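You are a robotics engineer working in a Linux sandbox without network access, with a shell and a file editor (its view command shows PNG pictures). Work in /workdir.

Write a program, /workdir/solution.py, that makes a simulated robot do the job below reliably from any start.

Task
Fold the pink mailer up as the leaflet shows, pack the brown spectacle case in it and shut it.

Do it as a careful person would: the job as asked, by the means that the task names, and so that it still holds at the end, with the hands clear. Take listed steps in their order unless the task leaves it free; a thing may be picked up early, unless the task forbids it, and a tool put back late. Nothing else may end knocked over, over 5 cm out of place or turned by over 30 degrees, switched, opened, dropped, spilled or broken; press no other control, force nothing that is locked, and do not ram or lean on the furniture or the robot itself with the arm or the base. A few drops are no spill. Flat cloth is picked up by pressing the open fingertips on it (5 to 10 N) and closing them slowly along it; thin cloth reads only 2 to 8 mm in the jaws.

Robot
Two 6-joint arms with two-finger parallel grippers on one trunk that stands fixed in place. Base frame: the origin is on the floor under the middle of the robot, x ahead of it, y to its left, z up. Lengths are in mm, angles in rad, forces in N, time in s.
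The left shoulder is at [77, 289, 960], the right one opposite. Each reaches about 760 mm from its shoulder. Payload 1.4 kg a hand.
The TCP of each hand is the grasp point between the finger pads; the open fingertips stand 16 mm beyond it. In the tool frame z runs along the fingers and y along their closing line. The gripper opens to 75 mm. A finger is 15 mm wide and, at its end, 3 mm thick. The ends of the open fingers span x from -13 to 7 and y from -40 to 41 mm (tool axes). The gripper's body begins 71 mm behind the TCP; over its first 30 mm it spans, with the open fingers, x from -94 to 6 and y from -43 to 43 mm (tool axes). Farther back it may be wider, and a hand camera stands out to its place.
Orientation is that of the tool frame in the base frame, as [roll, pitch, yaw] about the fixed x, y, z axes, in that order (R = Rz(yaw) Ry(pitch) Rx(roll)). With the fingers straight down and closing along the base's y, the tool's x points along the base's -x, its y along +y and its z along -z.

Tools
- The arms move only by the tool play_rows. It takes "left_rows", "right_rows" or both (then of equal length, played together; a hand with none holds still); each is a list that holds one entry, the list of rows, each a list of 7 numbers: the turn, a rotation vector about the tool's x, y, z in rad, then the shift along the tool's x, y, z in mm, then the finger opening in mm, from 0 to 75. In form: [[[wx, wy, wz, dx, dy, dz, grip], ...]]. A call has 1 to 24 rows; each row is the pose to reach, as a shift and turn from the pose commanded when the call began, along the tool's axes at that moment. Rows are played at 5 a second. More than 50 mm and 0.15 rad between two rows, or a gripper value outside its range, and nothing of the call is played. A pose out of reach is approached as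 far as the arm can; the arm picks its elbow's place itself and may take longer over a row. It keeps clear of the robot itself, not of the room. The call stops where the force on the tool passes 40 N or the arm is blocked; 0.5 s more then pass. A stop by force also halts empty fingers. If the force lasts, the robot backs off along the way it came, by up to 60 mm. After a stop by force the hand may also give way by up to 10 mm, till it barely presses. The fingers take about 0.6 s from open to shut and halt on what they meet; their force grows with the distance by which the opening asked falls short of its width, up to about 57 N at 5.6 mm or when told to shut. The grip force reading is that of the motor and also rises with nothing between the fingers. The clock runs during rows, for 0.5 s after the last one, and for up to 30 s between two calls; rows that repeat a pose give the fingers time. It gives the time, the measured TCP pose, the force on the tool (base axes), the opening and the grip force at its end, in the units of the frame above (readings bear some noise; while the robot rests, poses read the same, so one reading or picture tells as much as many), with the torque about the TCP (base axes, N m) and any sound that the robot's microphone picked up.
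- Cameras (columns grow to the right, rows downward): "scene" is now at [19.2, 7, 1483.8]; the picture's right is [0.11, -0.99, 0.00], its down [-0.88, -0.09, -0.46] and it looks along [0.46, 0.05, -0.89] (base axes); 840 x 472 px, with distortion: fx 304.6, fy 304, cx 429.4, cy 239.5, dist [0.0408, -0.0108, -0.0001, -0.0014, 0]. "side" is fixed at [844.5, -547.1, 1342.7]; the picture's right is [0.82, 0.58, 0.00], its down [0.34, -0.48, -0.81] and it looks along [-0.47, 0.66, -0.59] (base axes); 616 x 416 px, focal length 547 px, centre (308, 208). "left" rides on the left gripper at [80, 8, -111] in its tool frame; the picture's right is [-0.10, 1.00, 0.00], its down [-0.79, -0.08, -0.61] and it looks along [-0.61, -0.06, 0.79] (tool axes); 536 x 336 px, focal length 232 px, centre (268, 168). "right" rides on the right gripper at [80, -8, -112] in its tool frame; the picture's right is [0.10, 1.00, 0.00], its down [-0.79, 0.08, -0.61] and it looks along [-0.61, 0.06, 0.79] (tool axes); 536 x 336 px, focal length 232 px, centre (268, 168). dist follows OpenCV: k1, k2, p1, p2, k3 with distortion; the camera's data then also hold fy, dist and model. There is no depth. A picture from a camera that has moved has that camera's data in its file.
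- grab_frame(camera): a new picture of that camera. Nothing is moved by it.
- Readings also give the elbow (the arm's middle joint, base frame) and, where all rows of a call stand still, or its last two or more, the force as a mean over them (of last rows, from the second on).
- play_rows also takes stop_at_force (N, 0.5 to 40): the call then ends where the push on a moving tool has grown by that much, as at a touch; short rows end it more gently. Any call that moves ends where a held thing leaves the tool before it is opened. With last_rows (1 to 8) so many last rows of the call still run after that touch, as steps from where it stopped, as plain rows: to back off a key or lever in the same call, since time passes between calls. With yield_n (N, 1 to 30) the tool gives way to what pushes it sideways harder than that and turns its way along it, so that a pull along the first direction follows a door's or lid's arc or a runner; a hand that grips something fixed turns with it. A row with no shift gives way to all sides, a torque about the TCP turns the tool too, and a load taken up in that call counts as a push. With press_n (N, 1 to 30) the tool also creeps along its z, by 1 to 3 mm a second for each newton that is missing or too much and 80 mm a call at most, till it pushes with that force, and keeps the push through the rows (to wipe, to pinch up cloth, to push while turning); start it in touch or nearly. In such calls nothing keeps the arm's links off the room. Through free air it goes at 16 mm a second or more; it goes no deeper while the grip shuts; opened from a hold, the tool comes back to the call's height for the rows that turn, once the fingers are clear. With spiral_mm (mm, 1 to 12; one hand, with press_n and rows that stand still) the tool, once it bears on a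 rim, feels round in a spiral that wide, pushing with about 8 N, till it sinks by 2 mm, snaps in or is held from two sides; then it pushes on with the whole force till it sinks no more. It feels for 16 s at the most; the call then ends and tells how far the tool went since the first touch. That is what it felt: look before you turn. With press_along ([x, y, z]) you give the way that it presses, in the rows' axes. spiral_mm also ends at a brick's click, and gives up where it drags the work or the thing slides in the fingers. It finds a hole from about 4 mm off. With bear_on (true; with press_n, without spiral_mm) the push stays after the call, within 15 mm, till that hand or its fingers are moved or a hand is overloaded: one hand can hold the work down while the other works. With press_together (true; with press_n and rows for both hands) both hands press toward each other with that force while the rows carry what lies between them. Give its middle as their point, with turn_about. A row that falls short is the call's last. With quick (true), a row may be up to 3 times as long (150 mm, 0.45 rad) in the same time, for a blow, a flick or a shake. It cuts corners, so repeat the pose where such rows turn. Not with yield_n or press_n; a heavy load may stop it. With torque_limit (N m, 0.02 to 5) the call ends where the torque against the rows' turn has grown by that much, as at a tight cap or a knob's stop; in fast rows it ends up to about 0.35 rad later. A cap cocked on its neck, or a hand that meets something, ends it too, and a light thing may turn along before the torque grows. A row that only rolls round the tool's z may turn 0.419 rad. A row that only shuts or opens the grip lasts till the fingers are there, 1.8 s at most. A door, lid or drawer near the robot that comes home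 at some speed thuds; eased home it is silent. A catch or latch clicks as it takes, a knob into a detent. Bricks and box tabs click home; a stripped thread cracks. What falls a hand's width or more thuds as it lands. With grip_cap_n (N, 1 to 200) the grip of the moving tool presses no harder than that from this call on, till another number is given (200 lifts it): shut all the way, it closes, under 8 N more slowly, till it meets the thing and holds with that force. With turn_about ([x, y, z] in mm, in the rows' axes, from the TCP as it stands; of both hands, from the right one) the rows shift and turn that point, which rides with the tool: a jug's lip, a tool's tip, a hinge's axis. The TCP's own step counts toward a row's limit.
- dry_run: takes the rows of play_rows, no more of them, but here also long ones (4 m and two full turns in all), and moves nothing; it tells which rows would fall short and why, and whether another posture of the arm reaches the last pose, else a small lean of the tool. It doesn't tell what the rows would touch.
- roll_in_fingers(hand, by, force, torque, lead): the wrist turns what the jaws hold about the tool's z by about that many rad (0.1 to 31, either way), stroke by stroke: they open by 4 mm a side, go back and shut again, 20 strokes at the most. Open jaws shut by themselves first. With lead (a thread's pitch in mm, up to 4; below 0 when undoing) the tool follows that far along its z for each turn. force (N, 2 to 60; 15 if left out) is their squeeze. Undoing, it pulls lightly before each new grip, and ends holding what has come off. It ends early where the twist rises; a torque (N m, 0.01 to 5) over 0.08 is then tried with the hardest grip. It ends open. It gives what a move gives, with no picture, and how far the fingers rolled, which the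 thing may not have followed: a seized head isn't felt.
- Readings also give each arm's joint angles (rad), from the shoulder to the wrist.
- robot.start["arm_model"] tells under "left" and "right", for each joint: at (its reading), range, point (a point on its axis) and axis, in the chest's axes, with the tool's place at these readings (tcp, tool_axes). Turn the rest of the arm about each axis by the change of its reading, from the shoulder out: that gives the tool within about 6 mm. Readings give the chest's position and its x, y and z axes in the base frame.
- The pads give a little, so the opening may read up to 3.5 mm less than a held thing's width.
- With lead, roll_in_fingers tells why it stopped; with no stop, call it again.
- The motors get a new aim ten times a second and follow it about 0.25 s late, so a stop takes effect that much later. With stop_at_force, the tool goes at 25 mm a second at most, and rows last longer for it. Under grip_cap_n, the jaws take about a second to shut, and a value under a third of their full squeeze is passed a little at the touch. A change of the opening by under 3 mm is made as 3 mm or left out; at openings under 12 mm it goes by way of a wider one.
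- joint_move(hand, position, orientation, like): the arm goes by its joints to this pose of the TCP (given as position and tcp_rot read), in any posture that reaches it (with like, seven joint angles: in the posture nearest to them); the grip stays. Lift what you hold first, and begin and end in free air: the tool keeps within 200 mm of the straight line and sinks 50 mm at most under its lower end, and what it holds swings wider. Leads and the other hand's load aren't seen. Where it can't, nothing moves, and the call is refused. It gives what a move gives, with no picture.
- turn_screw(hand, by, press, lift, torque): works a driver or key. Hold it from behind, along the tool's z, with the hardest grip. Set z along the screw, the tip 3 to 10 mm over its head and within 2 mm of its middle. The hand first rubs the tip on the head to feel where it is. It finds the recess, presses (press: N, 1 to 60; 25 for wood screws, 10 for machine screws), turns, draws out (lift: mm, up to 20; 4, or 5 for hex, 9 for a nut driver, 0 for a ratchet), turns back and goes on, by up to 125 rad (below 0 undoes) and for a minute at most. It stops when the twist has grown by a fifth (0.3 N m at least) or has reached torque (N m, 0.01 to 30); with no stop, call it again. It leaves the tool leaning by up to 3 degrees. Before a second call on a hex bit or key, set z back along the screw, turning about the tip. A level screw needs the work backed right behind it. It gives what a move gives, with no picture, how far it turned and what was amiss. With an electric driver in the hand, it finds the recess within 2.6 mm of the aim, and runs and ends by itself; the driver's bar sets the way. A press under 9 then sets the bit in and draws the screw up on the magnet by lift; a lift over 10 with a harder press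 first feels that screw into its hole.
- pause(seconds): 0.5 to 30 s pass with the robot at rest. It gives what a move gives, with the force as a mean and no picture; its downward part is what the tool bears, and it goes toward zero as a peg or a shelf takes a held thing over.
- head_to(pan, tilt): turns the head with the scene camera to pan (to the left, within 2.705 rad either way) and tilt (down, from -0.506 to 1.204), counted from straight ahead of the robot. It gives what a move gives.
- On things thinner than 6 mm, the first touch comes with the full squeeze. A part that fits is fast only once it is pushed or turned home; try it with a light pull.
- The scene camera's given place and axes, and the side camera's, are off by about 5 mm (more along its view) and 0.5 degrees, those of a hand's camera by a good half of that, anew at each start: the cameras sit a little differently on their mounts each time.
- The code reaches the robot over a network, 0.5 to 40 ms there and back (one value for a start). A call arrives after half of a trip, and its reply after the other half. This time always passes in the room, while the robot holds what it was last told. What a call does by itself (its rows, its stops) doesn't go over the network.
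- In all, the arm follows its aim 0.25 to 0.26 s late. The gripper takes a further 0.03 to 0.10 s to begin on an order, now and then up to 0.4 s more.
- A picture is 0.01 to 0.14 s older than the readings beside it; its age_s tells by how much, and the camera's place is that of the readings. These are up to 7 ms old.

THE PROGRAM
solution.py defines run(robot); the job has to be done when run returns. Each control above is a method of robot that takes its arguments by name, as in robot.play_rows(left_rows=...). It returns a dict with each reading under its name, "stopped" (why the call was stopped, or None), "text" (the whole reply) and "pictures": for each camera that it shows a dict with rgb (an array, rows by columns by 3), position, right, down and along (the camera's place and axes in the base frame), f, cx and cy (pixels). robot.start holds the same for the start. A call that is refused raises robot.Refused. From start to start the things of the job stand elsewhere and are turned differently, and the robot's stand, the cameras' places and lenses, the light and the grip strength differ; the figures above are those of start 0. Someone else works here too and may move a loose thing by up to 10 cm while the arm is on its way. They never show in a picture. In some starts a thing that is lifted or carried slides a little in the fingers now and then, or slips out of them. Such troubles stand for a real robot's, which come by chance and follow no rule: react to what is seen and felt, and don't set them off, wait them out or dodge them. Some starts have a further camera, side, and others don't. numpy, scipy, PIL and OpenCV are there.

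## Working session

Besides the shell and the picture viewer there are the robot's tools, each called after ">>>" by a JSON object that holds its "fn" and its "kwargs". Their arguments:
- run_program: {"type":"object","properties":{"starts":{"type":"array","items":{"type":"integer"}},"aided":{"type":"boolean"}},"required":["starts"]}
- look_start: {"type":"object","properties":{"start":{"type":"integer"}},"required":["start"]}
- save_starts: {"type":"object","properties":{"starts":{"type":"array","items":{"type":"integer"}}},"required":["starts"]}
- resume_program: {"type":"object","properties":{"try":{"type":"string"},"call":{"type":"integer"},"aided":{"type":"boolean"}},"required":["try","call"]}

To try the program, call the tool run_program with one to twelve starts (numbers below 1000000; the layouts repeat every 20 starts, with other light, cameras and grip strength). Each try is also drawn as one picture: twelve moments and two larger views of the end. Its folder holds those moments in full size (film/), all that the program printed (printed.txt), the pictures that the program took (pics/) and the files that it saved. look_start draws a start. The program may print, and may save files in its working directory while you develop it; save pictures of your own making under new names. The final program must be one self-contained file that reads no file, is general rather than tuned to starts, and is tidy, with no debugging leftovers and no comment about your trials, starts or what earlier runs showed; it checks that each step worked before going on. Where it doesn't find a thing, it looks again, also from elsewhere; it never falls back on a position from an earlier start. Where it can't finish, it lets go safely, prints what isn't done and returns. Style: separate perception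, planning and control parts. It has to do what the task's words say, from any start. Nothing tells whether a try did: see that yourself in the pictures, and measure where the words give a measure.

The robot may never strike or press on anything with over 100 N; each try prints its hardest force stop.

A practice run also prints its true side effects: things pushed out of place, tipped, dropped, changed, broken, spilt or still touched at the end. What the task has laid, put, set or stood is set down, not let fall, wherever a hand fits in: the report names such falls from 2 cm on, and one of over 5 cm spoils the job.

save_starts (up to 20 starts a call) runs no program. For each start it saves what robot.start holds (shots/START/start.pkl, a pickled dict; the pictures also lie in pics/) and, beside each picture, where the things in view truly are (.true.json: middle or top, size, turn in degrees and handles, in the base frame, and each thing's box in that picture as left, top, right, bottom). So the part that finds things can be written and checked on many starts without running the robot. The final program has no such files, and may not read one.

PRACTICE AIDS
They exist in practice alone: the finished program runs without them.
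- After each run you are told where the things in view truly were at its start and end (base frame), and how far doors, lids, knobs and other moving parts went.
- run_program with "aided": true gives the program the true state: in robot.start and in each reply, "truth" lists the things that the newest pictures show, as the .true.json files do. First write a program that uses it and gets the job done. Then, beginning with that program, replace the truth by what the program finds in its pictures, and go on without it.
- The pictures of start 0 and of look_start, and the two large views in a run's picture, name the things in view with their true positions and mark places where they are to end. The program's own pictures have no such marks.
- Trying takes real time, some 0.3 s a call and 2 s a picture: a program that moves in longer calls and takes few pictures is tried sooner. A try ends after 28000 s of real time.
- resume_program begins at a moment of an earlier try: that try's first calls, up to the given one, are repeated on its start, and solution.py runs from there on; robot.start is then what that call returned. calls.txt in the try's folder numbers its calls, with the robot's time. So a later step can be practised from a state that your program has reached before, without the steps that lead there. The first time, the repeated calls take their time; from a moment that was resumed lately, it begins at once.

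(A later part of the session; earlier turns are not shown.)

View /tmp/sc0.png

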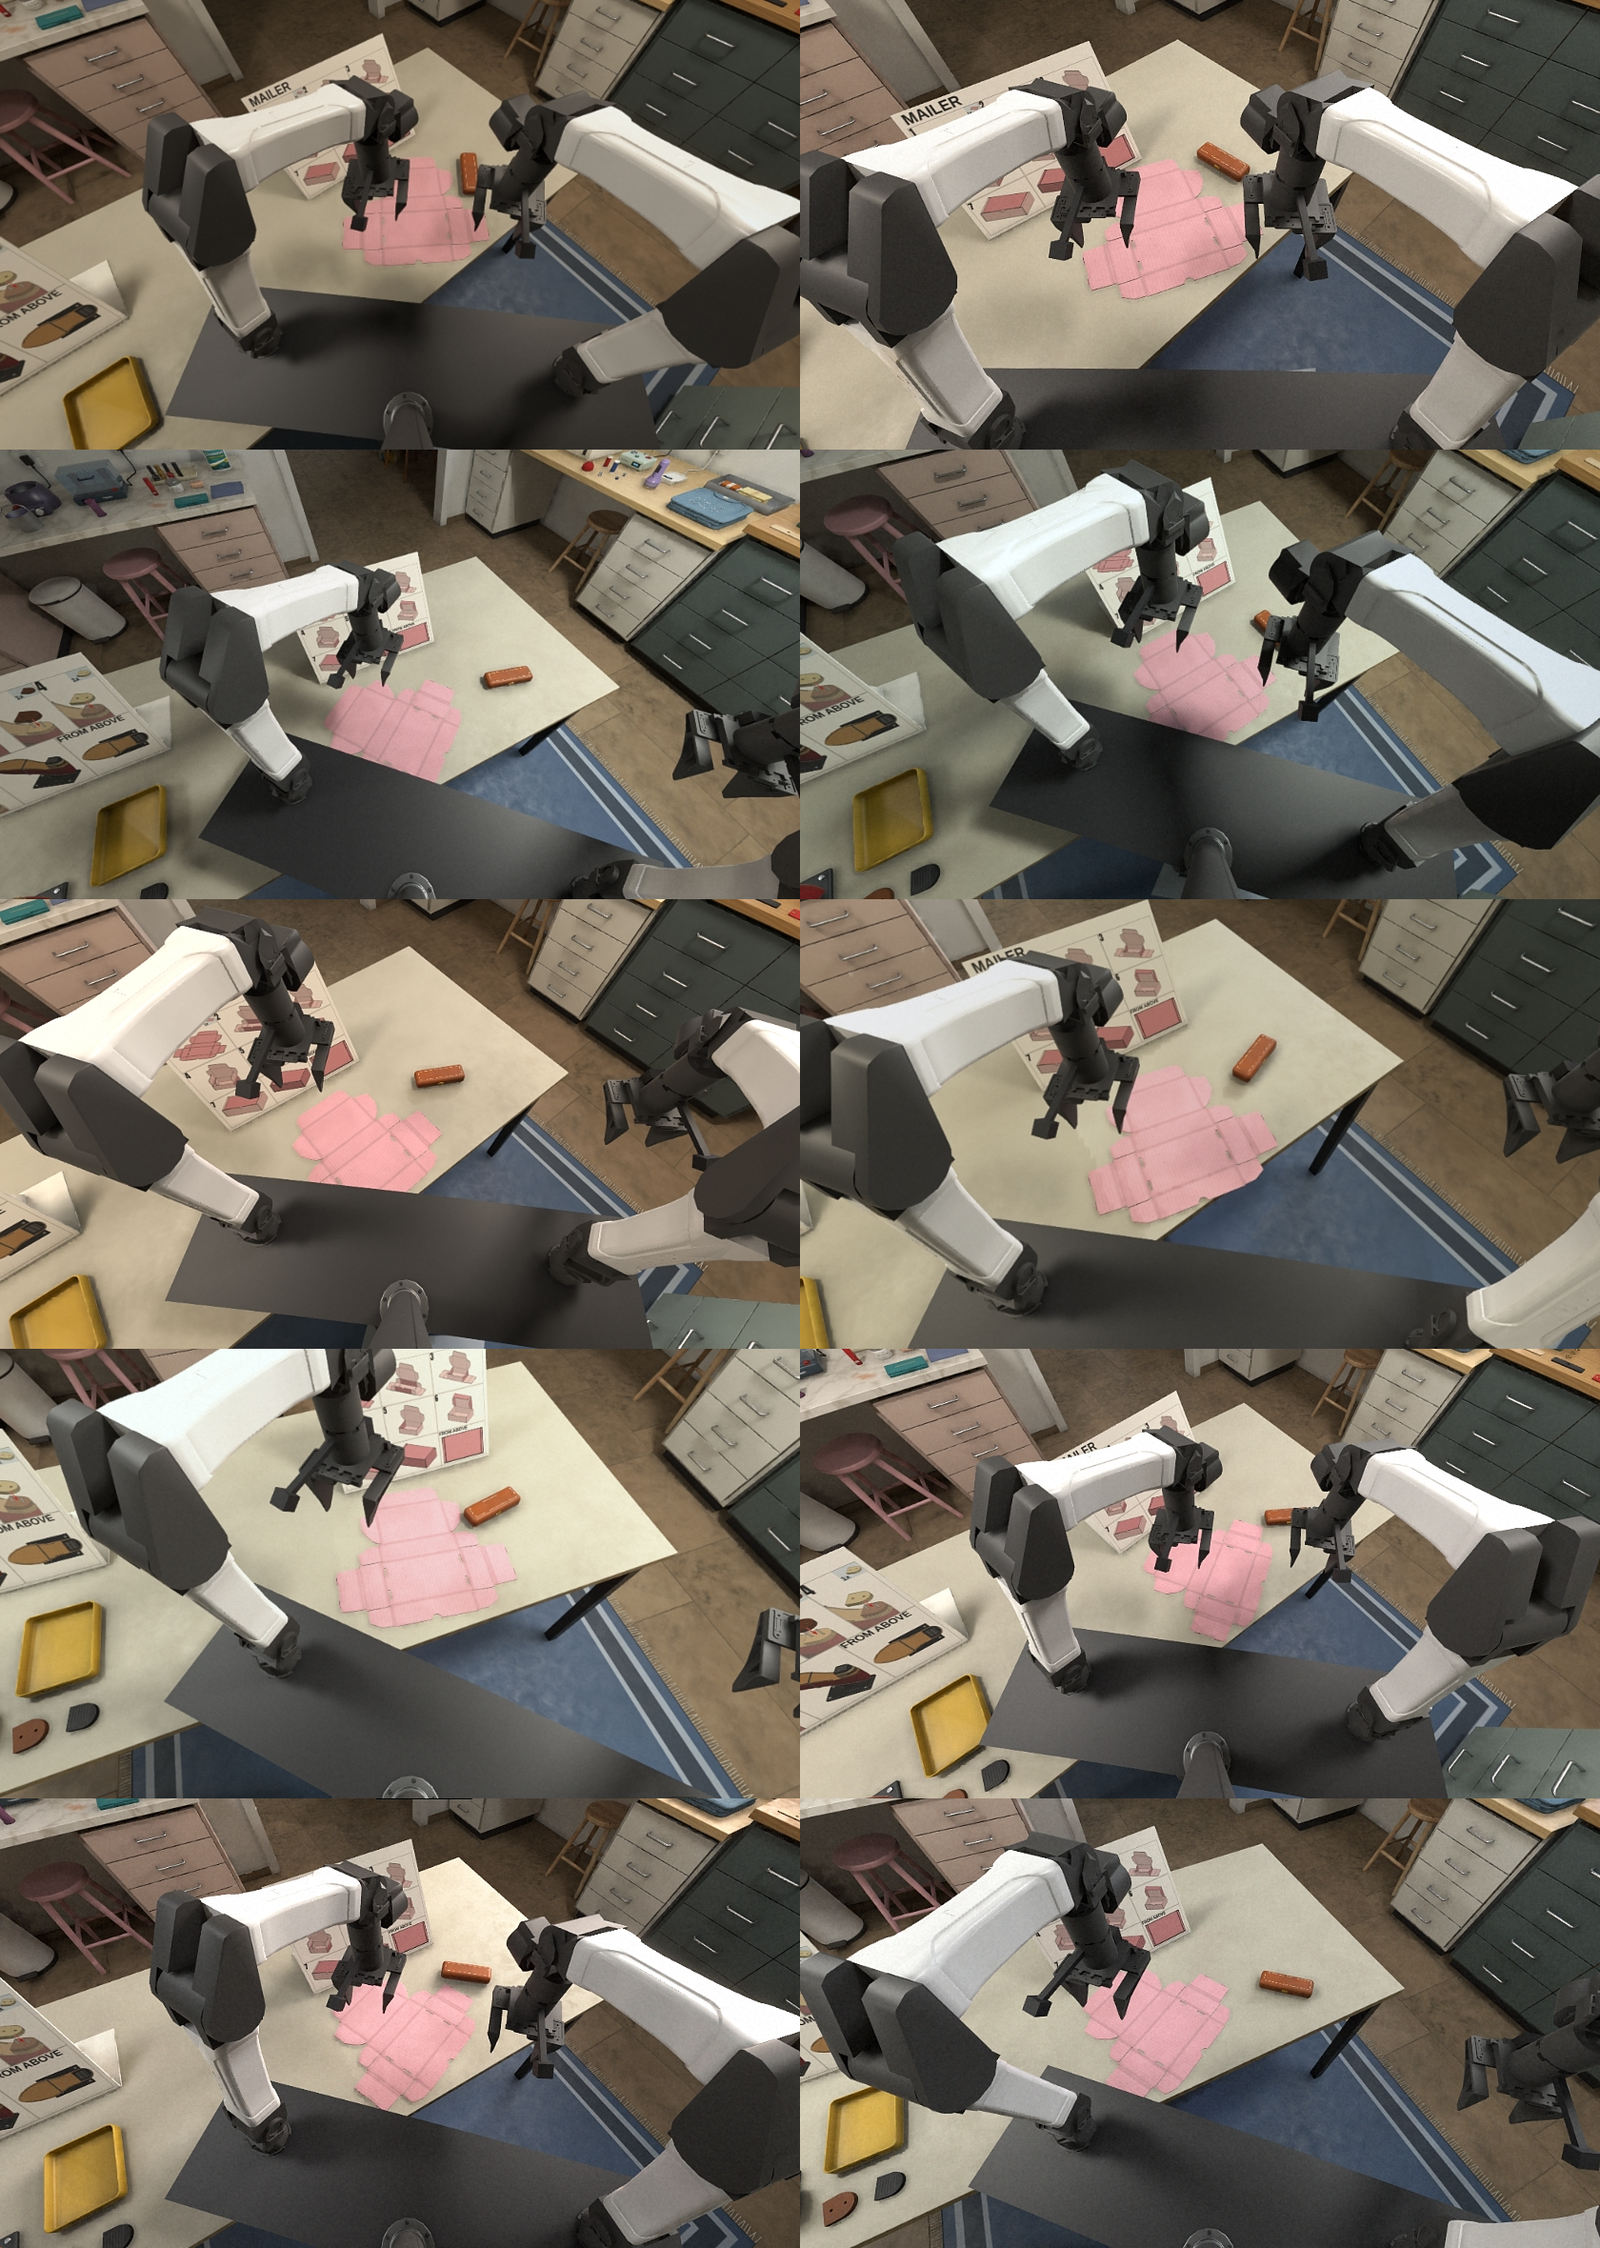

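```bash
cd /workdir; python3 - <<E
from PIL import Image
W=Image.new('RGB',(616*3,416*3))
for i,s in enumerate([1,2,4,6,9,13,16,18,19]):
    W.paste(Image.open(f'/workdir/shots/{s}/pics/000_side.png'),((i%3)*616,(i//3)*416))
W.save(f'/tmp/sd.png')
E
python3 - <<E
import json,glob
import numpy as np
for s in [2,10]:
    T={}
    for f in glob.glob(f'/workdir/shots/{s}/pics/*.true.json'):
        for t in json.load(open(f))['things']: T[t['name']]=t
    m=T['pink mailer'];a=np.radians(m['yaw']);R=np.array([[np.cos(a),np.sin(a),0],[-np.sin(a),np.cos(a),0],[0,0,1]]);c=np.array(m['centre'])
    for n,t in sorted(T.items()):
        if 'moves' in t: print(n,'c',(R@(t['centre']-c)).round(0),'piv',(R@(t['pivot']-c)).round(0),'ax',(R@t['axis']).round(1),[ (R@(h-c)).round(0) for h in t.get('handles',[])],t['shut_open'])
E
```

```text
pink mailer back wall c [ 0. 83.  0.] piv [ 0. 57.  0.] ax [1. 0. 0.] [] [90.0, 0.0]
pink mailer front wall c [  1. -82.   0.] piv [  1. -57.   0.] ax [-1. -0.  0.] [] [90.0, 0.0]
pink mailer left back ear c [-120.   80.    0.] piv [-95.  82.   0.] ax [-0.  1.  0.] [array([-140.,   76.,    0.])] [90.0, 0.0]
pink mailer left lid wing c [-106.  163.    0.] piv [-88. 160.   0.] ax [-0.  1.  0.] [array([-122.,  176.,    0.])] [90.0, 0.0]
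pink mailer left outer wall c [-123.   -0.    0.] piv [-98.  -0.   0.] ax [-0.  1.  0.] [] [90.0, 0.0]
pink mailer left wall top c [-153.   -1.    0.] piv [-149.   -0.    0.] ax [-0.  1.  0.] [] [90.0, 0.0]
pink mailer lid c [ -0. 163.   0.] piv [ -1. 108.   0.] ax [1. 0. 0.] [] [90.0, 0.0]
pink mailer right back ear c [120.  82.   0.] piv [95. 84.  0.] ax [ 0. -1.  0.] [array([140.,  78.,   0.])] [90.0, 0.0]
pink mailer right inner wall c [181.   1.   0.] piv [157.   2.   0.] ax [ 0. -1.  0.] [array([198.,   1.,   0.])] [90.0, 0.0]
pink mailer right lid wing c [104. 165.   0.] piv [ 87. 162.   0.] ax [ 0. -1.  0.] [array([120., 177.,   0.])] [90.0, 0.0]
pink mailer right outer wall c [124.   1.   0.] piv [98.  0.  0.] ax [ 0. -1.  0.] [] [90.0, 0.0]
pink mailer right wall top c [153.   1.   0.] piv [150.   1.   0.] ax [ 0. -1.  0.] [] [90.0, 0.0]
pink mailer tuck flap c [ -1. 240.   0.] piv [ -1. 218.   0.] ax [1. 0. 0.] [array([ -2., 254.,   0.])] [90.0, 0.0]
pink mailer back wall c [ 0. 82.  0.] piv [-0. 56.  0.] ax [ 1. -0.  0.] [] [90.0, 0.0]
pink mailer front wall c [ -0. -82.   0.] piv [  0. -57.   0.] ax [-1.  0.  0.] [] [90.0, 0.0]
pink mailer left back ear c [-119.   81.    0.] piv [-95.  83.   0.] ax [0. 1. 0.] [array([-139.,   77.,    0.])] [90.0, 0.0]
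pink mailer left front ear c [-120.  -80.    0.] piv [-95. -82.   0.] ax [0. 1. 0.] [array([-140.,  -76.,    0.])] [90.0, 0.0]
pink mailer left inner wall c [-181.    1.    0.] piv [-156.    1.    0.] ax [0. 1. 0.] [array([-198.,    1.,    0.])] [90.0, 0.0]
pink mailer left lid wing c [-105.  165.    0.] piv [-86. 162.   0.] ax [0. 1. 0.] [array([-120.,  177.,    0.])] [90.0, 0.0]
pink mailer left outer wall c [-124.    0.    0.] piv [-98.   0.   0.] ax [0. 1. 0.] [] [90.0, 0.0]
pink mailer left wall top c [-153.    1.    0.] piv [-149.    1.    0.] ax [0. 1. 0.] [] [90.0, 0.0]
pink mailer lid c [  1. 162.   0.] piv [  1. 107.   0.] ax [ 1. -0.  0.] [] [90.0, 0.0]
pink mailer right back ear c [120.  80.   0.] piv [95. 82.  0.] ax [-0. -1.  0.] [array([140.,  76.,   0.])] [90.0, 0.0]
pink mailer right front ear c [119. -81.   0.] piv [ 95. -83.   0.] ax [-0. -1.  0.] [array([139., -77.,   0.])] [90.0, 0.0]
pink mailer right lid wing c [107. 164.   0.] piv [ 89. 161.   0.] ax [-0. -1.  0.] [array([122., 176.,   0.])] [90.0, 0.0]
pink mailer tuck flap c [  2. 239.   0.] piv [  1. 217.   0.] ax [ 1. -0.  0.] [array([  1., 253.,   0.])] [90.0, 0.0]
```

View /tmp/sd.png

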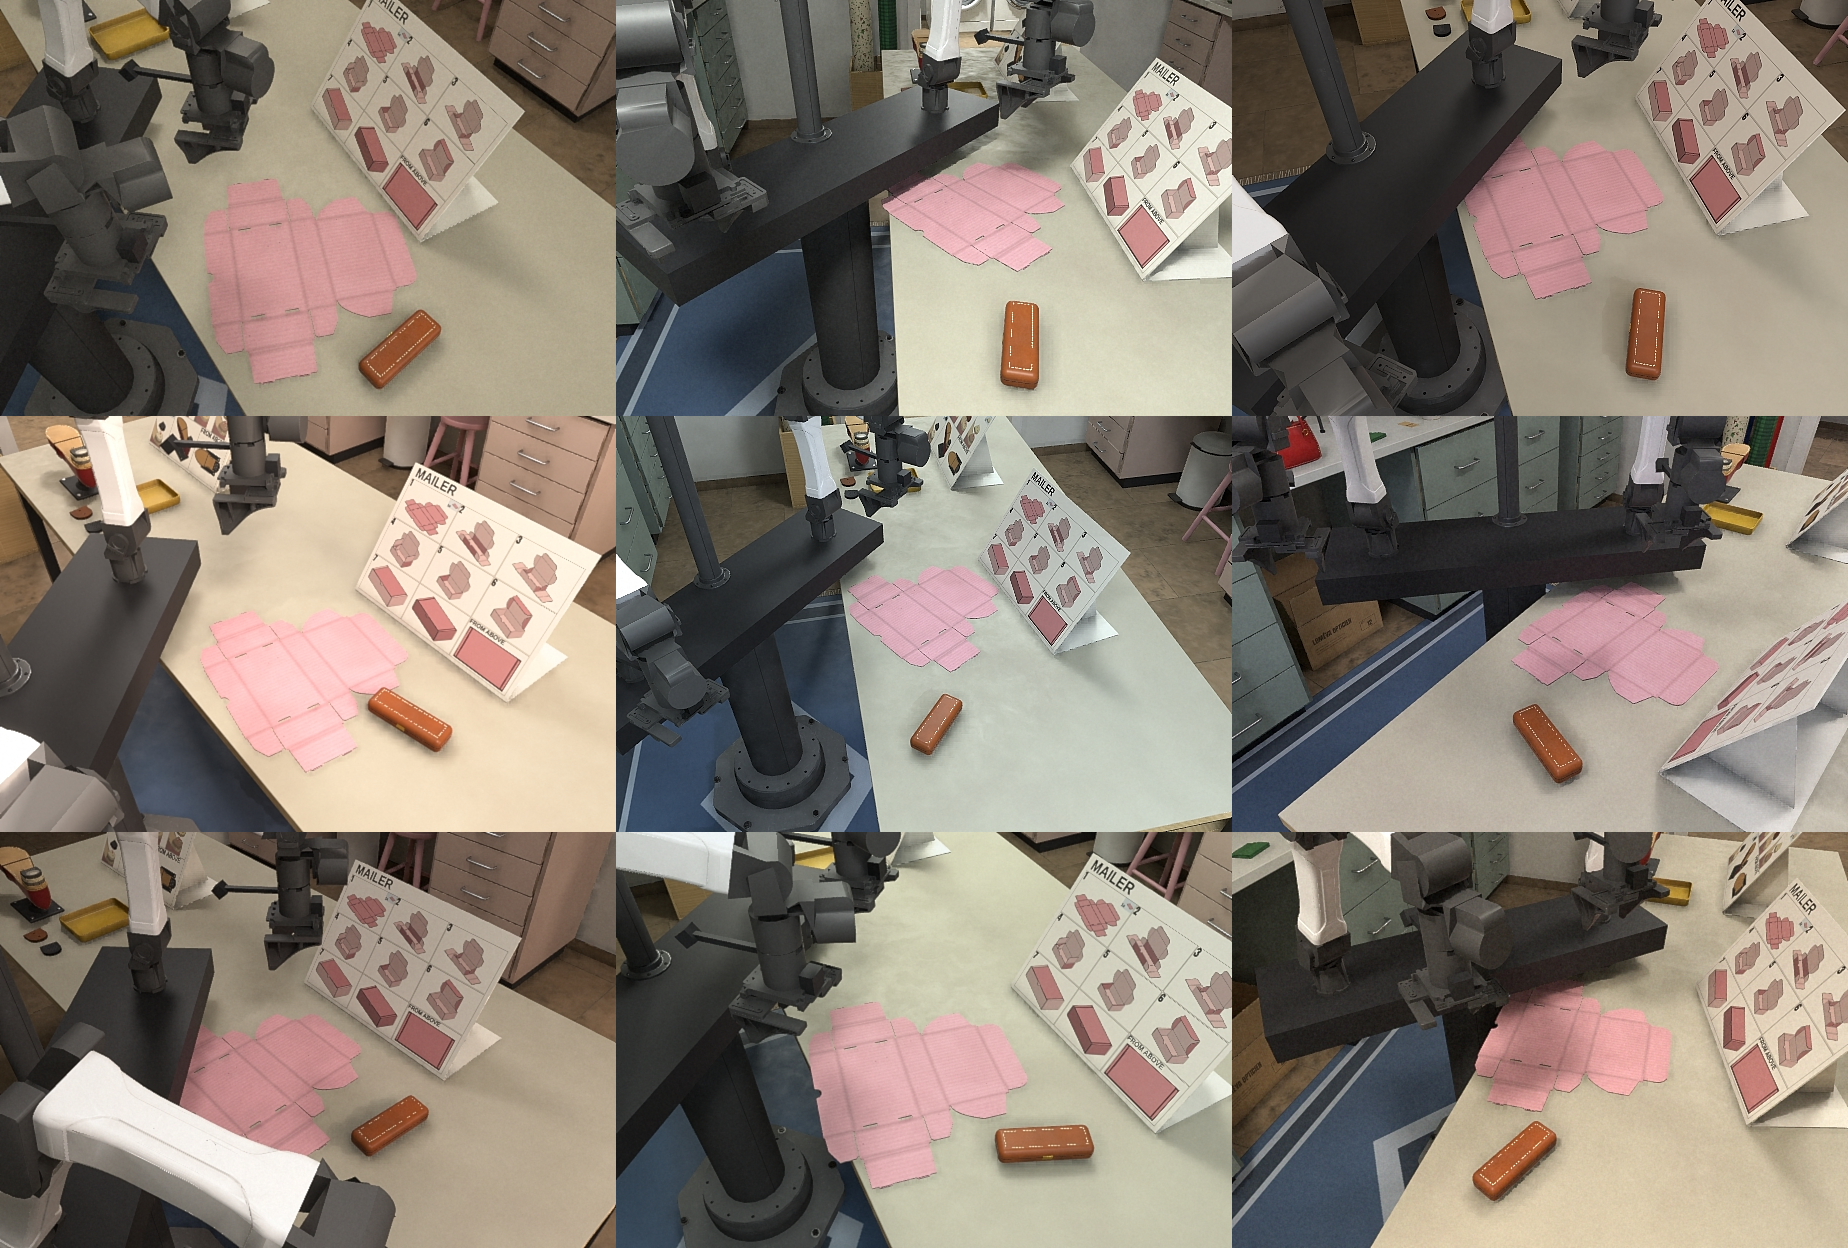

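```bash
mkdir -p /workdir/dev; cd /workdir/dev; cat > kin.py <<'E'
import numpy as np
from scipy.spatial.transform import Rotation as Rot

def unit(v):
    v=np.asarray(v,float); return v/np.linalg.norm(v)
def rotv(v): return Rot.from_rotvec(v).as_matrix()
def pose(R,p):
    T=np.eye(4);T[:3,:3]=R;T[:3,3]=p;return T
def inv(T):
    return pose(T[:3,:3].T,-T[:3,:3].T@T[:3,3])
class Kin:
    J=[0,1,3,4,5,6]
    def __init__(s,start,side):
        m=start['arm_model'][side]
        C=np.array(start['chest axes']).T; c=np.array(start['chest position'])
        s.at=np.array(m['at'])[s.J]; s.rng=np.array(m['range'])[s.J]
        s.pt=np.array(m['point'])[s.J]@C.T+c
        s.ax=np.array([unit(C@a) for a in np.array(m['axis'])[s.J]])
        s.T0=pose(Rot.from_matrix(C@np.array(m['tool_axes']).T).as_matrix(),C@m['tcp']+c)
    def chain(s,q):
        T=np.eye(4);P=[];A=[]
        for i in range(6):
            P.append(T[:3,:3]@s.pt[i]+T[:3,3]);A.append(T[:3,:3]@s.ax[i])
            R=rotv(s.ax[i]*(q[i]-s.at[i]))
            T=T@pose(R,s.pt[i]-R@s.pt[i])
        return T@s.T0,np.array(P),np.array(A)
    def fk(s,q): return s.chain(q)[0]
    def jac(s,q):
        T,P,A=s.chain(q)
        return T,np.vstack([np.cross(A,T[:3,3]-P).T,A.T])
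    def ik(s,G,q,it=60):
        q=np.array(q,float);W=np.array([1,1,1,200,200,200.])
        for _ in range(it):
            T,J=s.jac(q)
            e=np.r_[G[:3,3]-T[:3,3],Rot.from_matrix(G[:3,:3]@T[:3,:3].T).as_rotvec()]*W
            if np.linalg.norm(e)<0.05:break
            J=J*W[:,None]
            dq=np.linalg.solve(J.T@J+25*np.eye(6),J.T@e)
            dq*=min(1,0.4/np.abs(dq).max())
            q=np.clip(q+dq,s.rng[:,0],s.rng[:,1])
        return q,np.linalg.norm(e)
E
cat > e1.py <<'E'
import time,os
def rd(r,h): return pose(Rot.from_euler('xyz',r[h+'_tcp_rot']).as_matrix(),r[h+'_position'])
def rows(A,B,g,n=None):
    D=inv(A)@B; w=Rot.from_matrix(D[:3,:3]).as_rotvec(); d=D[:3,3]
    n=n or int(max(np.linalg.norm(w)/0.14,np.linalg.norm(d)/40))+1
    return [[*(w*k/n),*(d*k/n),g] for k in range(1,n+1)]
def campose(c,look,up=(0,0,1),side='left'):
    al=unit(np.array(look)-c); ri=unit(np.cross(al,up)); do=np.cross(al,ri)
    C=pose(np.c_[ri,do,al],c)
    X=pose(Rot.from_matrix(np.c_[[-.1,1,0],[-.79,-.08,-.61],[-.61,-.06,.79]]).as_matrix(),[80,8,-111])
    return C@inv(X)
def run(robot):
    print(os.getcwd(),os.listdir('.'), [a for a in dir(robot) if a[0]!='_'])
    r=robot.start
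    cmd={h:rd(r,h) for h in('left','right')}
    def go(h,B,g=75,**k):
        t=time.time()
        r=robot.play_rows(**{h+'_rows':[rows(cmd[h],B,g)]},**k); cmd[h]=B
        print(r['text'],list(r['pictures']),time.time()-t); print('cmd',B[:3,3],Rot.from_matrix(B[:3,:3]).as_euler('xyz'));return r
    n=np.array([np.cos(np.radians(43)),np.sin(np.radians(43)),0])
    Lc=np.array([518,439,873.])-n*40
    D=np.diag([-1,1,-1.])
    go('right',pose(D,[300,-400,1000]))
    Rz=Rot.from_euler('z',43,degrees=True).as_matrix()
    for off in(0,-90,90):
        u=np.array([n[1],-n[0],0])*off
        B=pose(Rz@rotv([0,-0.35,0])@D,Lc+u-n*135+[0,0,60])
        print(robot.dry_run(left_rows=[rows(cmd['left'],B,75)])['text'])
        go('left',B)
        t=time.time();r=robot.grab_frame(camera='left');print(r.keys(),r['text'],time.time()-t)
    B=pose(D,[330,330,1020]);go('left',B)
    print(robot.head_to(pan=0.7,tilt=0.75)['text'])
    robot.grab_frame(camera='scene')
    robot.grab_frame(camera='side')
E
cat kin.py e1.py > ../solution.py
```

```text
(no output)
```

>>> {"fn": "run_program", "kwargs": {"starts": [4], "aided": true}}

```text
start 4: the program ran to its end; ended at 9 s after 14 calls; force stops 0; side effects: none; picture: runs/002_start4/film.png
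truly, at the start (base frame, mm): pink mailer middle [247.0, 118.0, 741.0], turned -42.0 degrees; brown spectacle case middle [552.0, -35.0, 756.0], turned -73.0 degrees; pink mailer inside top [250.0, 121.0, 743.0], turned -42.0 degrees; pink mailer lid middle [356.0, 239.0, 741.0], turned to -0.0 degrees (shut 90.0, open 0.0); pink mailer back wall middle [302.0, 179.0, 741.0], turned to -0.0 degrees (shut 90.0, open 0.0); pink mailer left lid wing middle [279.0, 310.0, 741.0], turned to 0.0 degrees (shut 90.0, open 0.0); pink mailer left back ear middle [213.0, 258.0, 741.0], turned to 0.0 degrees (shut 90.0, open 0.0); pink mailer tuck flap middle [408.0, 295.0, 741.0], turned to -0.0 degrees (shut 90.0, open 0.0); pink mailer right lid wing middle [435.0, 169.0, 741.0], turned to 0.0 degrees (shut 90.0, open 0.0); pink mailer left outer wall middle [155.0, 202.0, 741.0], turned to -0.0 degrees (shut 90.0, open 0.0); pink mailer right back ear middle [390.0, 98.0, 741.0], turned to 0.0 degrees (shut 90.0, open 0.0); pink mailer left wall top middle [134.0, 221.0, 741.0], turned to 0.0 degrees (shut 90.0, open 0.0); pink mailer left inner wall middle [113.0, 240.0, 741.0], turned to 0.0 degrees (shut 90.0, open 0.0); leaflet middle [518.0, 439.0, 873.0], turned -47.0 degrees; pink mailer right outer wall middle [339.0, 35.0, 741.0], turned to -0.0 degrees (shut 90.0, open 0.0); pink mailer front wall middle [192.0, 58.0, 741.0], turned to 0.0 degrees (shut 90.0, open 0.0)
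truly, at the end (base frame, mm): pink mailer middle [247.0, 118.0, 741.0], turned -42.0 degrees; brown spectacle case middle [552.0, -35.0, 756.0], turned -73.0 degrees; pink mailer inside top [250.0, 121.0, 743.0], turned -42.0 degrees; pink mailer left lid wing middle [279.0, 310.0, 741.0], turned to 0.0 degrees (shut 90.0, open 0.0); leaflet middle [518.0, 439.0, 873.0], turned -47.0 degrees; pink mailer tuck flap middle [408.0, 295.0, 741.0], turned to -0.0 degrees (shut 90.0, open 0.0); pink mailer lid middle [356.0, 239.0, 741.0], turned to -0.0 degrees (shut 90.0, open 0.0); pink mailer left back ear middle [213.0, 258.0, 741.0], turned to 0.0 degrees (shut 90.0, open 0.0); pink mailer back wall middle [302.0, 179.0, 741.0], turned to -0.0 degrees (shut 90.0, open 0.0); pink mailer right lid wing middle [435.0, 169.0, 741.0], turned to 0.0 degrees (shut 90.0, open 0.0); pink mailer left outer wall middle [155.0, 202.0, 741.0], turned to -0.0 degrees (shut 90.0, open 0.0); pink mailer left wall top middle [134.0, 221.0, 741.0], turned to 0.0 degrees (shut 90.0, open 0.0); pink mailer left inner wall middle [113.0, 240.0, 741.0], turned to 0.0 degrees (shut 90.0, open 0.0); pink mailer right back ear middle [390.0, 98.0, 741.0], turned to 0.0 degrees (shut 90.0, open 0.0); pink mailer right outer wall middle [339.0, 35.0, 741.0], turned to -0.0 degrees (shut 90.0, open 0.0); pink mailer front wall middle [192.0, 58.0, 741.0], turned to 0.0 degrees (shut 90.0, open 0.0)
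truly, parts that move: pink mailer lid turns from 90 (shut) to 0 (open) degrees: -0 at the start, -0 to -0 on the way, -0 at the end; pink mailer back wall turns from 90 (shut) to 0 (open) degrees: -0 at the start, -0 to -0 on the way, -0 at the end; pink mailer left lid wing turns from 90 (shut) to 0 (open) degrees: 0 at the start, 0 to 0 on the way, 0 at the end; pink mailer left back ear turns from 90 (shut) to 0 (open) degrees: 0 at the start, 0 to 0 on the way, 0 at the end; pink mailer tuck flap turns from 90 (shut) to 0 (open) degrees: -0 at the start, -0 to -0 on the way, -0 at the end; pink mailer right lid wing turns from 90 (shut) to 0 (open) degrees: 0 at the start, 0 to 0 on the way, 0 at the end; pink mailer left outer wall turns from 90 (shut) to 0 (open) degrees: -0 at the start, -0 to -0 on the way, -0 at the end; pink mailer right back ear turns from 90 (shut) to 0 (open) degrees: 0 at the start, 0 to 0 on the way, 0 at the end
t_torque: [-0.01, -0.04, 0.0]
left_grip_width: 74.9
left_grasp_force: 0.1
left_joint angles: [0.148, 0.375, 0.0, 1.548, 0.991, 1.838, 0.864]
left_elbow: [176.0, 282.8, 1206.0]
right_position: [298.6, -402.2, 997.3]
right_tcp_rot: [-3.14, -0.009, -3.142]
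right_contact_force: [0.0, -1.0, -0.6]
right_ft_torque: [0.0, -0.03, 0.02]
right_grip_width: 74.9
right_grasp_force: 0.0
right_joint angles: [-0.346, 0.117, 0.0, 1.635, 1.398, 1.576, -0.344]
right_elbow: [108.0, -317.1, 1222.1]
left joints allow a turn about the tool's z of: [2.967, -1.047]
chest position: [0.1, -0.0, 959.9]
chest axes: [[1.0, 0.0, 0.0], [0.0, 1.0, 0.0], [0.0, 0.0, 1.0]]
head pan, tilt: [0.101, 1.121] [] 1.062023401260376
cmd [451.39295462 253.82845384 933.        ] [-3.14159265  0.35       -2.39110108]
dict_keys(['stopped', 'text', 'taken', 'truth', 'pictures']) taken 0.574570894241333
clock: 7.3
left_position: [331.6, 330.9, 1015.0]
left_tcp_rot: [3.136, -0.014, -3.14]
left_contact_force: [1.1, -0.2, -0.7]
left_ft_torque: [0.02, -0.04, 0.01]
left_grip_width: 74.9
left_grasp_force: 0.0
left_joint angles: [-0.094, 0.192, 0.0, 1.477, 1.485, 1.578, -0.091]
left_elbow: [130.1, 306.9, 1219.0]
right_position: [298.6, -402.2, 997.3]
right_tcp_rot: [-3.14, -0.009, -3.142]
right_contact_force: [-0.1, -0.8, -0.9]
right_ft_torque: [-0.01, -0.02, 0.01]
right_grip_width: 74.9
right_grasp_force: 0.2
right_joint angles: [-0.346, 0.117, 0.0, 1.635, 1.398, 1.576, -0.344]
right_elbow: [108.0, -317.1, 1222.1]
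left joints allow a turn about the tool's z of: [2.094, -2.269]
chest position: [0.1, -0.0, 959.9]
chest axes: [[1.0, 0.0, 0.0], [0.0, 1.0, 0.0], [0.0, 0.0, 1.0]]
head pan, tilt: [0.101, 1.121] [] 1.1065611839294434
cmd [ 330.  330. 1020.] [3.14159265 0.         3.14159265]
clock: 8.7
left_position: [331.7, 330.9, 1015.0]
left_tcp_rot: [3.134, -0.014, -3.138]
left_contact_force: [0.0, 0.0, 0.4]
left_ft_torque: [0.02, -0.02, -0.01]
left_grip_width: 74.9
left_grasp_force: 0.0
left_joint angles: [-0.094, 0.194, 0.0, 1.477, 1.485, 1.578, -0.091]
left_elbow: [130.1, 306.9, 1219.0]
right_position: [298.6, -402.2, 997.3]
right_tcp_rot: [-3.14, -0.009, -3.142]
right_contact_force: [0.4, -0.8, 0.4]
right_ft_torque: [-0.03, -0.03, 0.0]
right_grip_width: 74.9
right_grasp_force: 0.1
right_joint angles: [-0.346, 0.117, 0.0, 1.635, 1.398, 1.576, -0.344]
right_elbow: [108.0, -317.1, 1222.1]
chest position: [0.1, -0.0, 959.9]
chest axes: [[1.0, 0.0, 0.0], [0.0, 1.0, 0.0], [0.0, 0.0, 1.0]]
head pan, tilt: [0.698, 0.75]
```

```bash
cd /workdir/runs/002_start4; ls . pics film; cat calls.txt | cut -c1-200; head -c 3500 printed.txt; python3 - <<E
from PIL import Image
import glob
f=sorted(glob.glob('pics/*left.png'))
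print(f)
W=Image.new('RGB',(536*3,336*3*1))
W=Image.new('RGB',(1608,1008))
W.paste(Image.open(f[-3]).resize((1608,1008),Image.LANCZOS),(0,0))
W.save('/tmp/a.png')
E
```

```text
.:
calls.txt
film
film.png
pics
printed.txt
solution.py

film:
00_0s.png
01_0s.png
02_6s.png
03_6s.png
04_6s.png
05_6s.png
06_9s.png
07_9s.png
08_9s.png
09_9s.png
10_9s.png
11_9s.png

pics:
000_left.json
000_left.png
000_right.json
000_right.png
000_scene.json
000_scene.png
000_side.json
000_side.png
004_left.json
004_left.png
007_left.json
007_left.png
011_left.json
011_left.png
014_scene.json
014_scene.png
015_side.json
015_side.png
1 1.0 s play_rows
2 1.0 s dry_run
3 2.7 s play_rows
4 2.8 s grab_frame
5 2.8 s dry_run
6 3.9 s play_rows
7 3.9 s grab_frame
8 4.0 s dry_run
9 5.5 s play_rows
10 5.5 s grab_frame
11 7.3 s play_rows
12 8.7 s head_to
13 8.7 s grab_frame
14 8.8 s grab_frame
/workdir/runs/002_start4 ['.link', 'solution.py', 'printed.txt', 'pics'] ['Refused', 'start']
clock: 1.0
left_position: [308.1, 242.9, 1023.2]
left_tcp_rot: [-3.14, -0.016, -3.14]
left_contact_force: [-1.1, -0.3, -0.7]
left_ft_torque: [-0.01, -0.01, 0.01]
left_grip_width: 74.9
left_grasp_force: 0.0
left_joint angles: [0.19, 0.124, 0.0, 1.525, 1.508, 1.567, 0.192]
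left_elbow: [111.8, 290.1, 1222.0]
right_position: [298.7, -402.2, 997.4]
right_tcp_rot: [-3.14, -0.009, -3.142]
right_contact_force: [1.6, -0.1, -0.1]
right_ft_torque: [-0.03, -0.01, -0.01]
right_grip_width: 74.9
right_grasp_force: 0.2
right_joint angles: [-0.346, 0.115, 0.0, 1.635, 1.398, 1.574, -0.344]
right_elbow: [108.0, -317.1, 1222.1]
right joints allow a turn about the tool's z of: [2.443, -1.745]
chest position: [0.1, -0.0, 959.9]
chest axes: [[1.0, 0.0, 0.0], [0.0, 1.0, 0.0], [0.0, 0.0, 1.0]]
head pan, tilt: [0.101, 1.121] [] 0.6636879444122314
cmd [ 300. -400. 1000.] [3.14159265 0.         3.14159265]
every row is in reach
clock: 2.7
left_position: [391.7, 319.2, 938.2]
left_tcp_rot: [-3.133, 0.353, -2.399]
left_contact_force: [0.9, 0.6, 1.9]
left_ft_torque: [-0.03, 0.02, -0.06]
left_grip_width: 74.9
left_grasp_force: 0.1
left_joint angles: [-0.03, 0.115, 0.0, 1.862, 0.888, 1.792, 0.681]
left_elbow: [110.1, 300.9, 1222.0]
right_position: [298.6, -402.2, 997.3]
right_tcp_rot: [-3.14, -0.009, -3.142]
right_contact_force: [0.1, -0.2, -0.8]
right_ft_torque: [0.02, 0.01, 0.02]
right_grip_width: 74.9
right_grasp_force: 0.1
right_joint angles: [-0.346, 0.117, 0.0, 1.635, 1.398, 1.576, -0.344]
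right_elbow: [108.0, -317.1, 1222.1]
left joints allow a turn about the tool's z of: [2.967, -1.396]
chest position: [0.1, -0.0, 959.9]
chest axes: [[1.0, 0.0, 0.0], [0.0, 1.0, 0.0], [0.0, 0.0, 1.0]]
head pan, tilt: [0.101, 1.121] [] 1.128678798675537
cmd [390.01310222 319.65028699 933.        ] [-3.14159265  0.35       -2.39110108]
dict_keys(['stopped', 'text', 'taken', 'truth', 'pictures']) taken 0.6322677135467529
every row is in reach
clock: 3.9
left_position: [327.7, 384.6, 931.2]
left_tcp_rot: [3.133, 0.345, -2.391]
left_contact_force: [2.3, 1.0, 1.1]
left_ft_torque: [-0.02, 0.01, 0.03]
left_grip_width: 74.9
left_grasp_force: 0.0
left_joint angles: [-0.276, -0.082, 0.0, 2.093, 0.824, 1.735, 0.45]
left_elbow: [58.1, 300.0, 1223.1]
right_position: [298.6, -402.2, 997.3]
right_tcp_rot: [-3.14, -0.009, -3.142]
right_contact_force: [-0.3, -0.4, -0.7]
right_ft_torque: [-0.03, -0.02, 0.02]
right_grip_width: 74.9
right_grasp_force: 0.0
right_joint angles: [-0.346, 0.117, 0.0, 1.635, 1.398, 1.576, -0.344]
right_elbow: [108.0, -317.1, 1222.1]
left joints allow a turn about the tool's z of: [2.618, -1.571]
chest position: [0.1, -0.0, 959.9]
chest axes: [[1.0, 0.0, 0.0], [0.0, 1.0, 0.0], [0.0, 0.0, 1.0]]
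head pan, tilt: [0.101, 1.121] [] 0.7809786796569824
cmd [328.63324981 385.47212013 933.        ] [-3.14159265  0.35       -2.39110108]
dict_keys(['stopped', 'text', 'taken', 'truth', 'pictures']) taken 0.35205769538879395
every row is in reach
clock: 5.5
left_position: [451.5, 252.7, 933.7]
left_tcp_rot: [-3.138, 0.348, -2.395]
left_contact_force: [-3.6, 0.2, -1.1]
left_ft_torque: [-0.01, -0.04, 0.0]
left_grip_width: 74.9
left_grasp_force: 0.1
left_joint angles: [0.148, 0.375, 0.0, 1.548, 0.991, 1.838, 0.864]
left_elbow: [176.0, 282.8, 1206.0]
right_position: [298.6, -402.2, 997.3]
right_tcp_rot: [-3.14, -0.009, -3.142]
right_contact_force: [0.0, -1.0, -0.6]
right_ft_torque: [0.0, -0.03, 0.['pics/000_left.png', 'pics/004_left.png', 'pics/007_left.png', 'pics/011_left.png']
```

View /tmp/a.png

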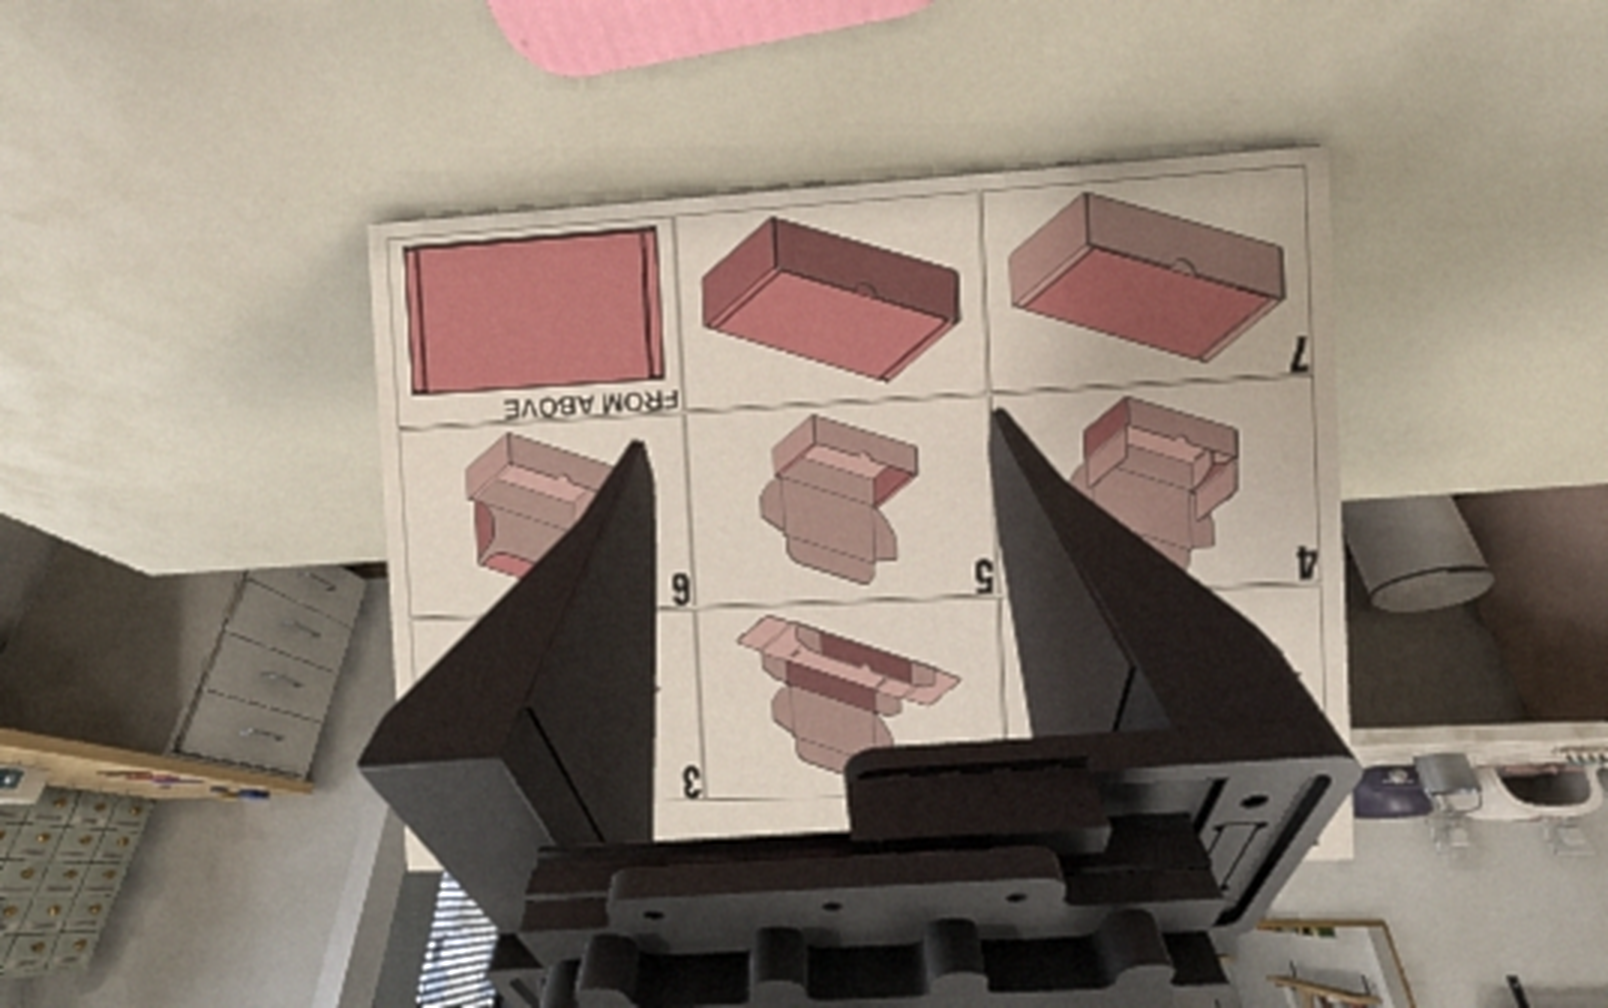

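```bash
cd /workdir/runs/002_start4; python3 - <<E
from PIL import Image
import glob
W=Image.new('RGB',(1600,1000))
W.paste(Image.open('pics/007_left.png').rotate(180).crop((40,40,440,290)).resize((800,500),Image.LANCZOS),(0,0))
W.paste(Image.open('pics/011_left.png').rotate(180).crop((80,40,480,290)).resize((800,500),Image.LANCZOS),(800,0))
W.paste(Image.open('pics/014_scene.png').crop((260,100,580,300)).resize((800,500),Image.LANCZOS),(0,500))
W.paste(Image.open('/workdir/shots/6/pics/000_side.png').crop((340,40,616,290)).resize((552,500),Image.LANCZOS),(800,500))
W.save('/tmp/a.png')
print(Image.open('film.png').size,Image.open('film/05_6s.png').size)
E
```

```text
(1280, 1000) (640, 400)
```

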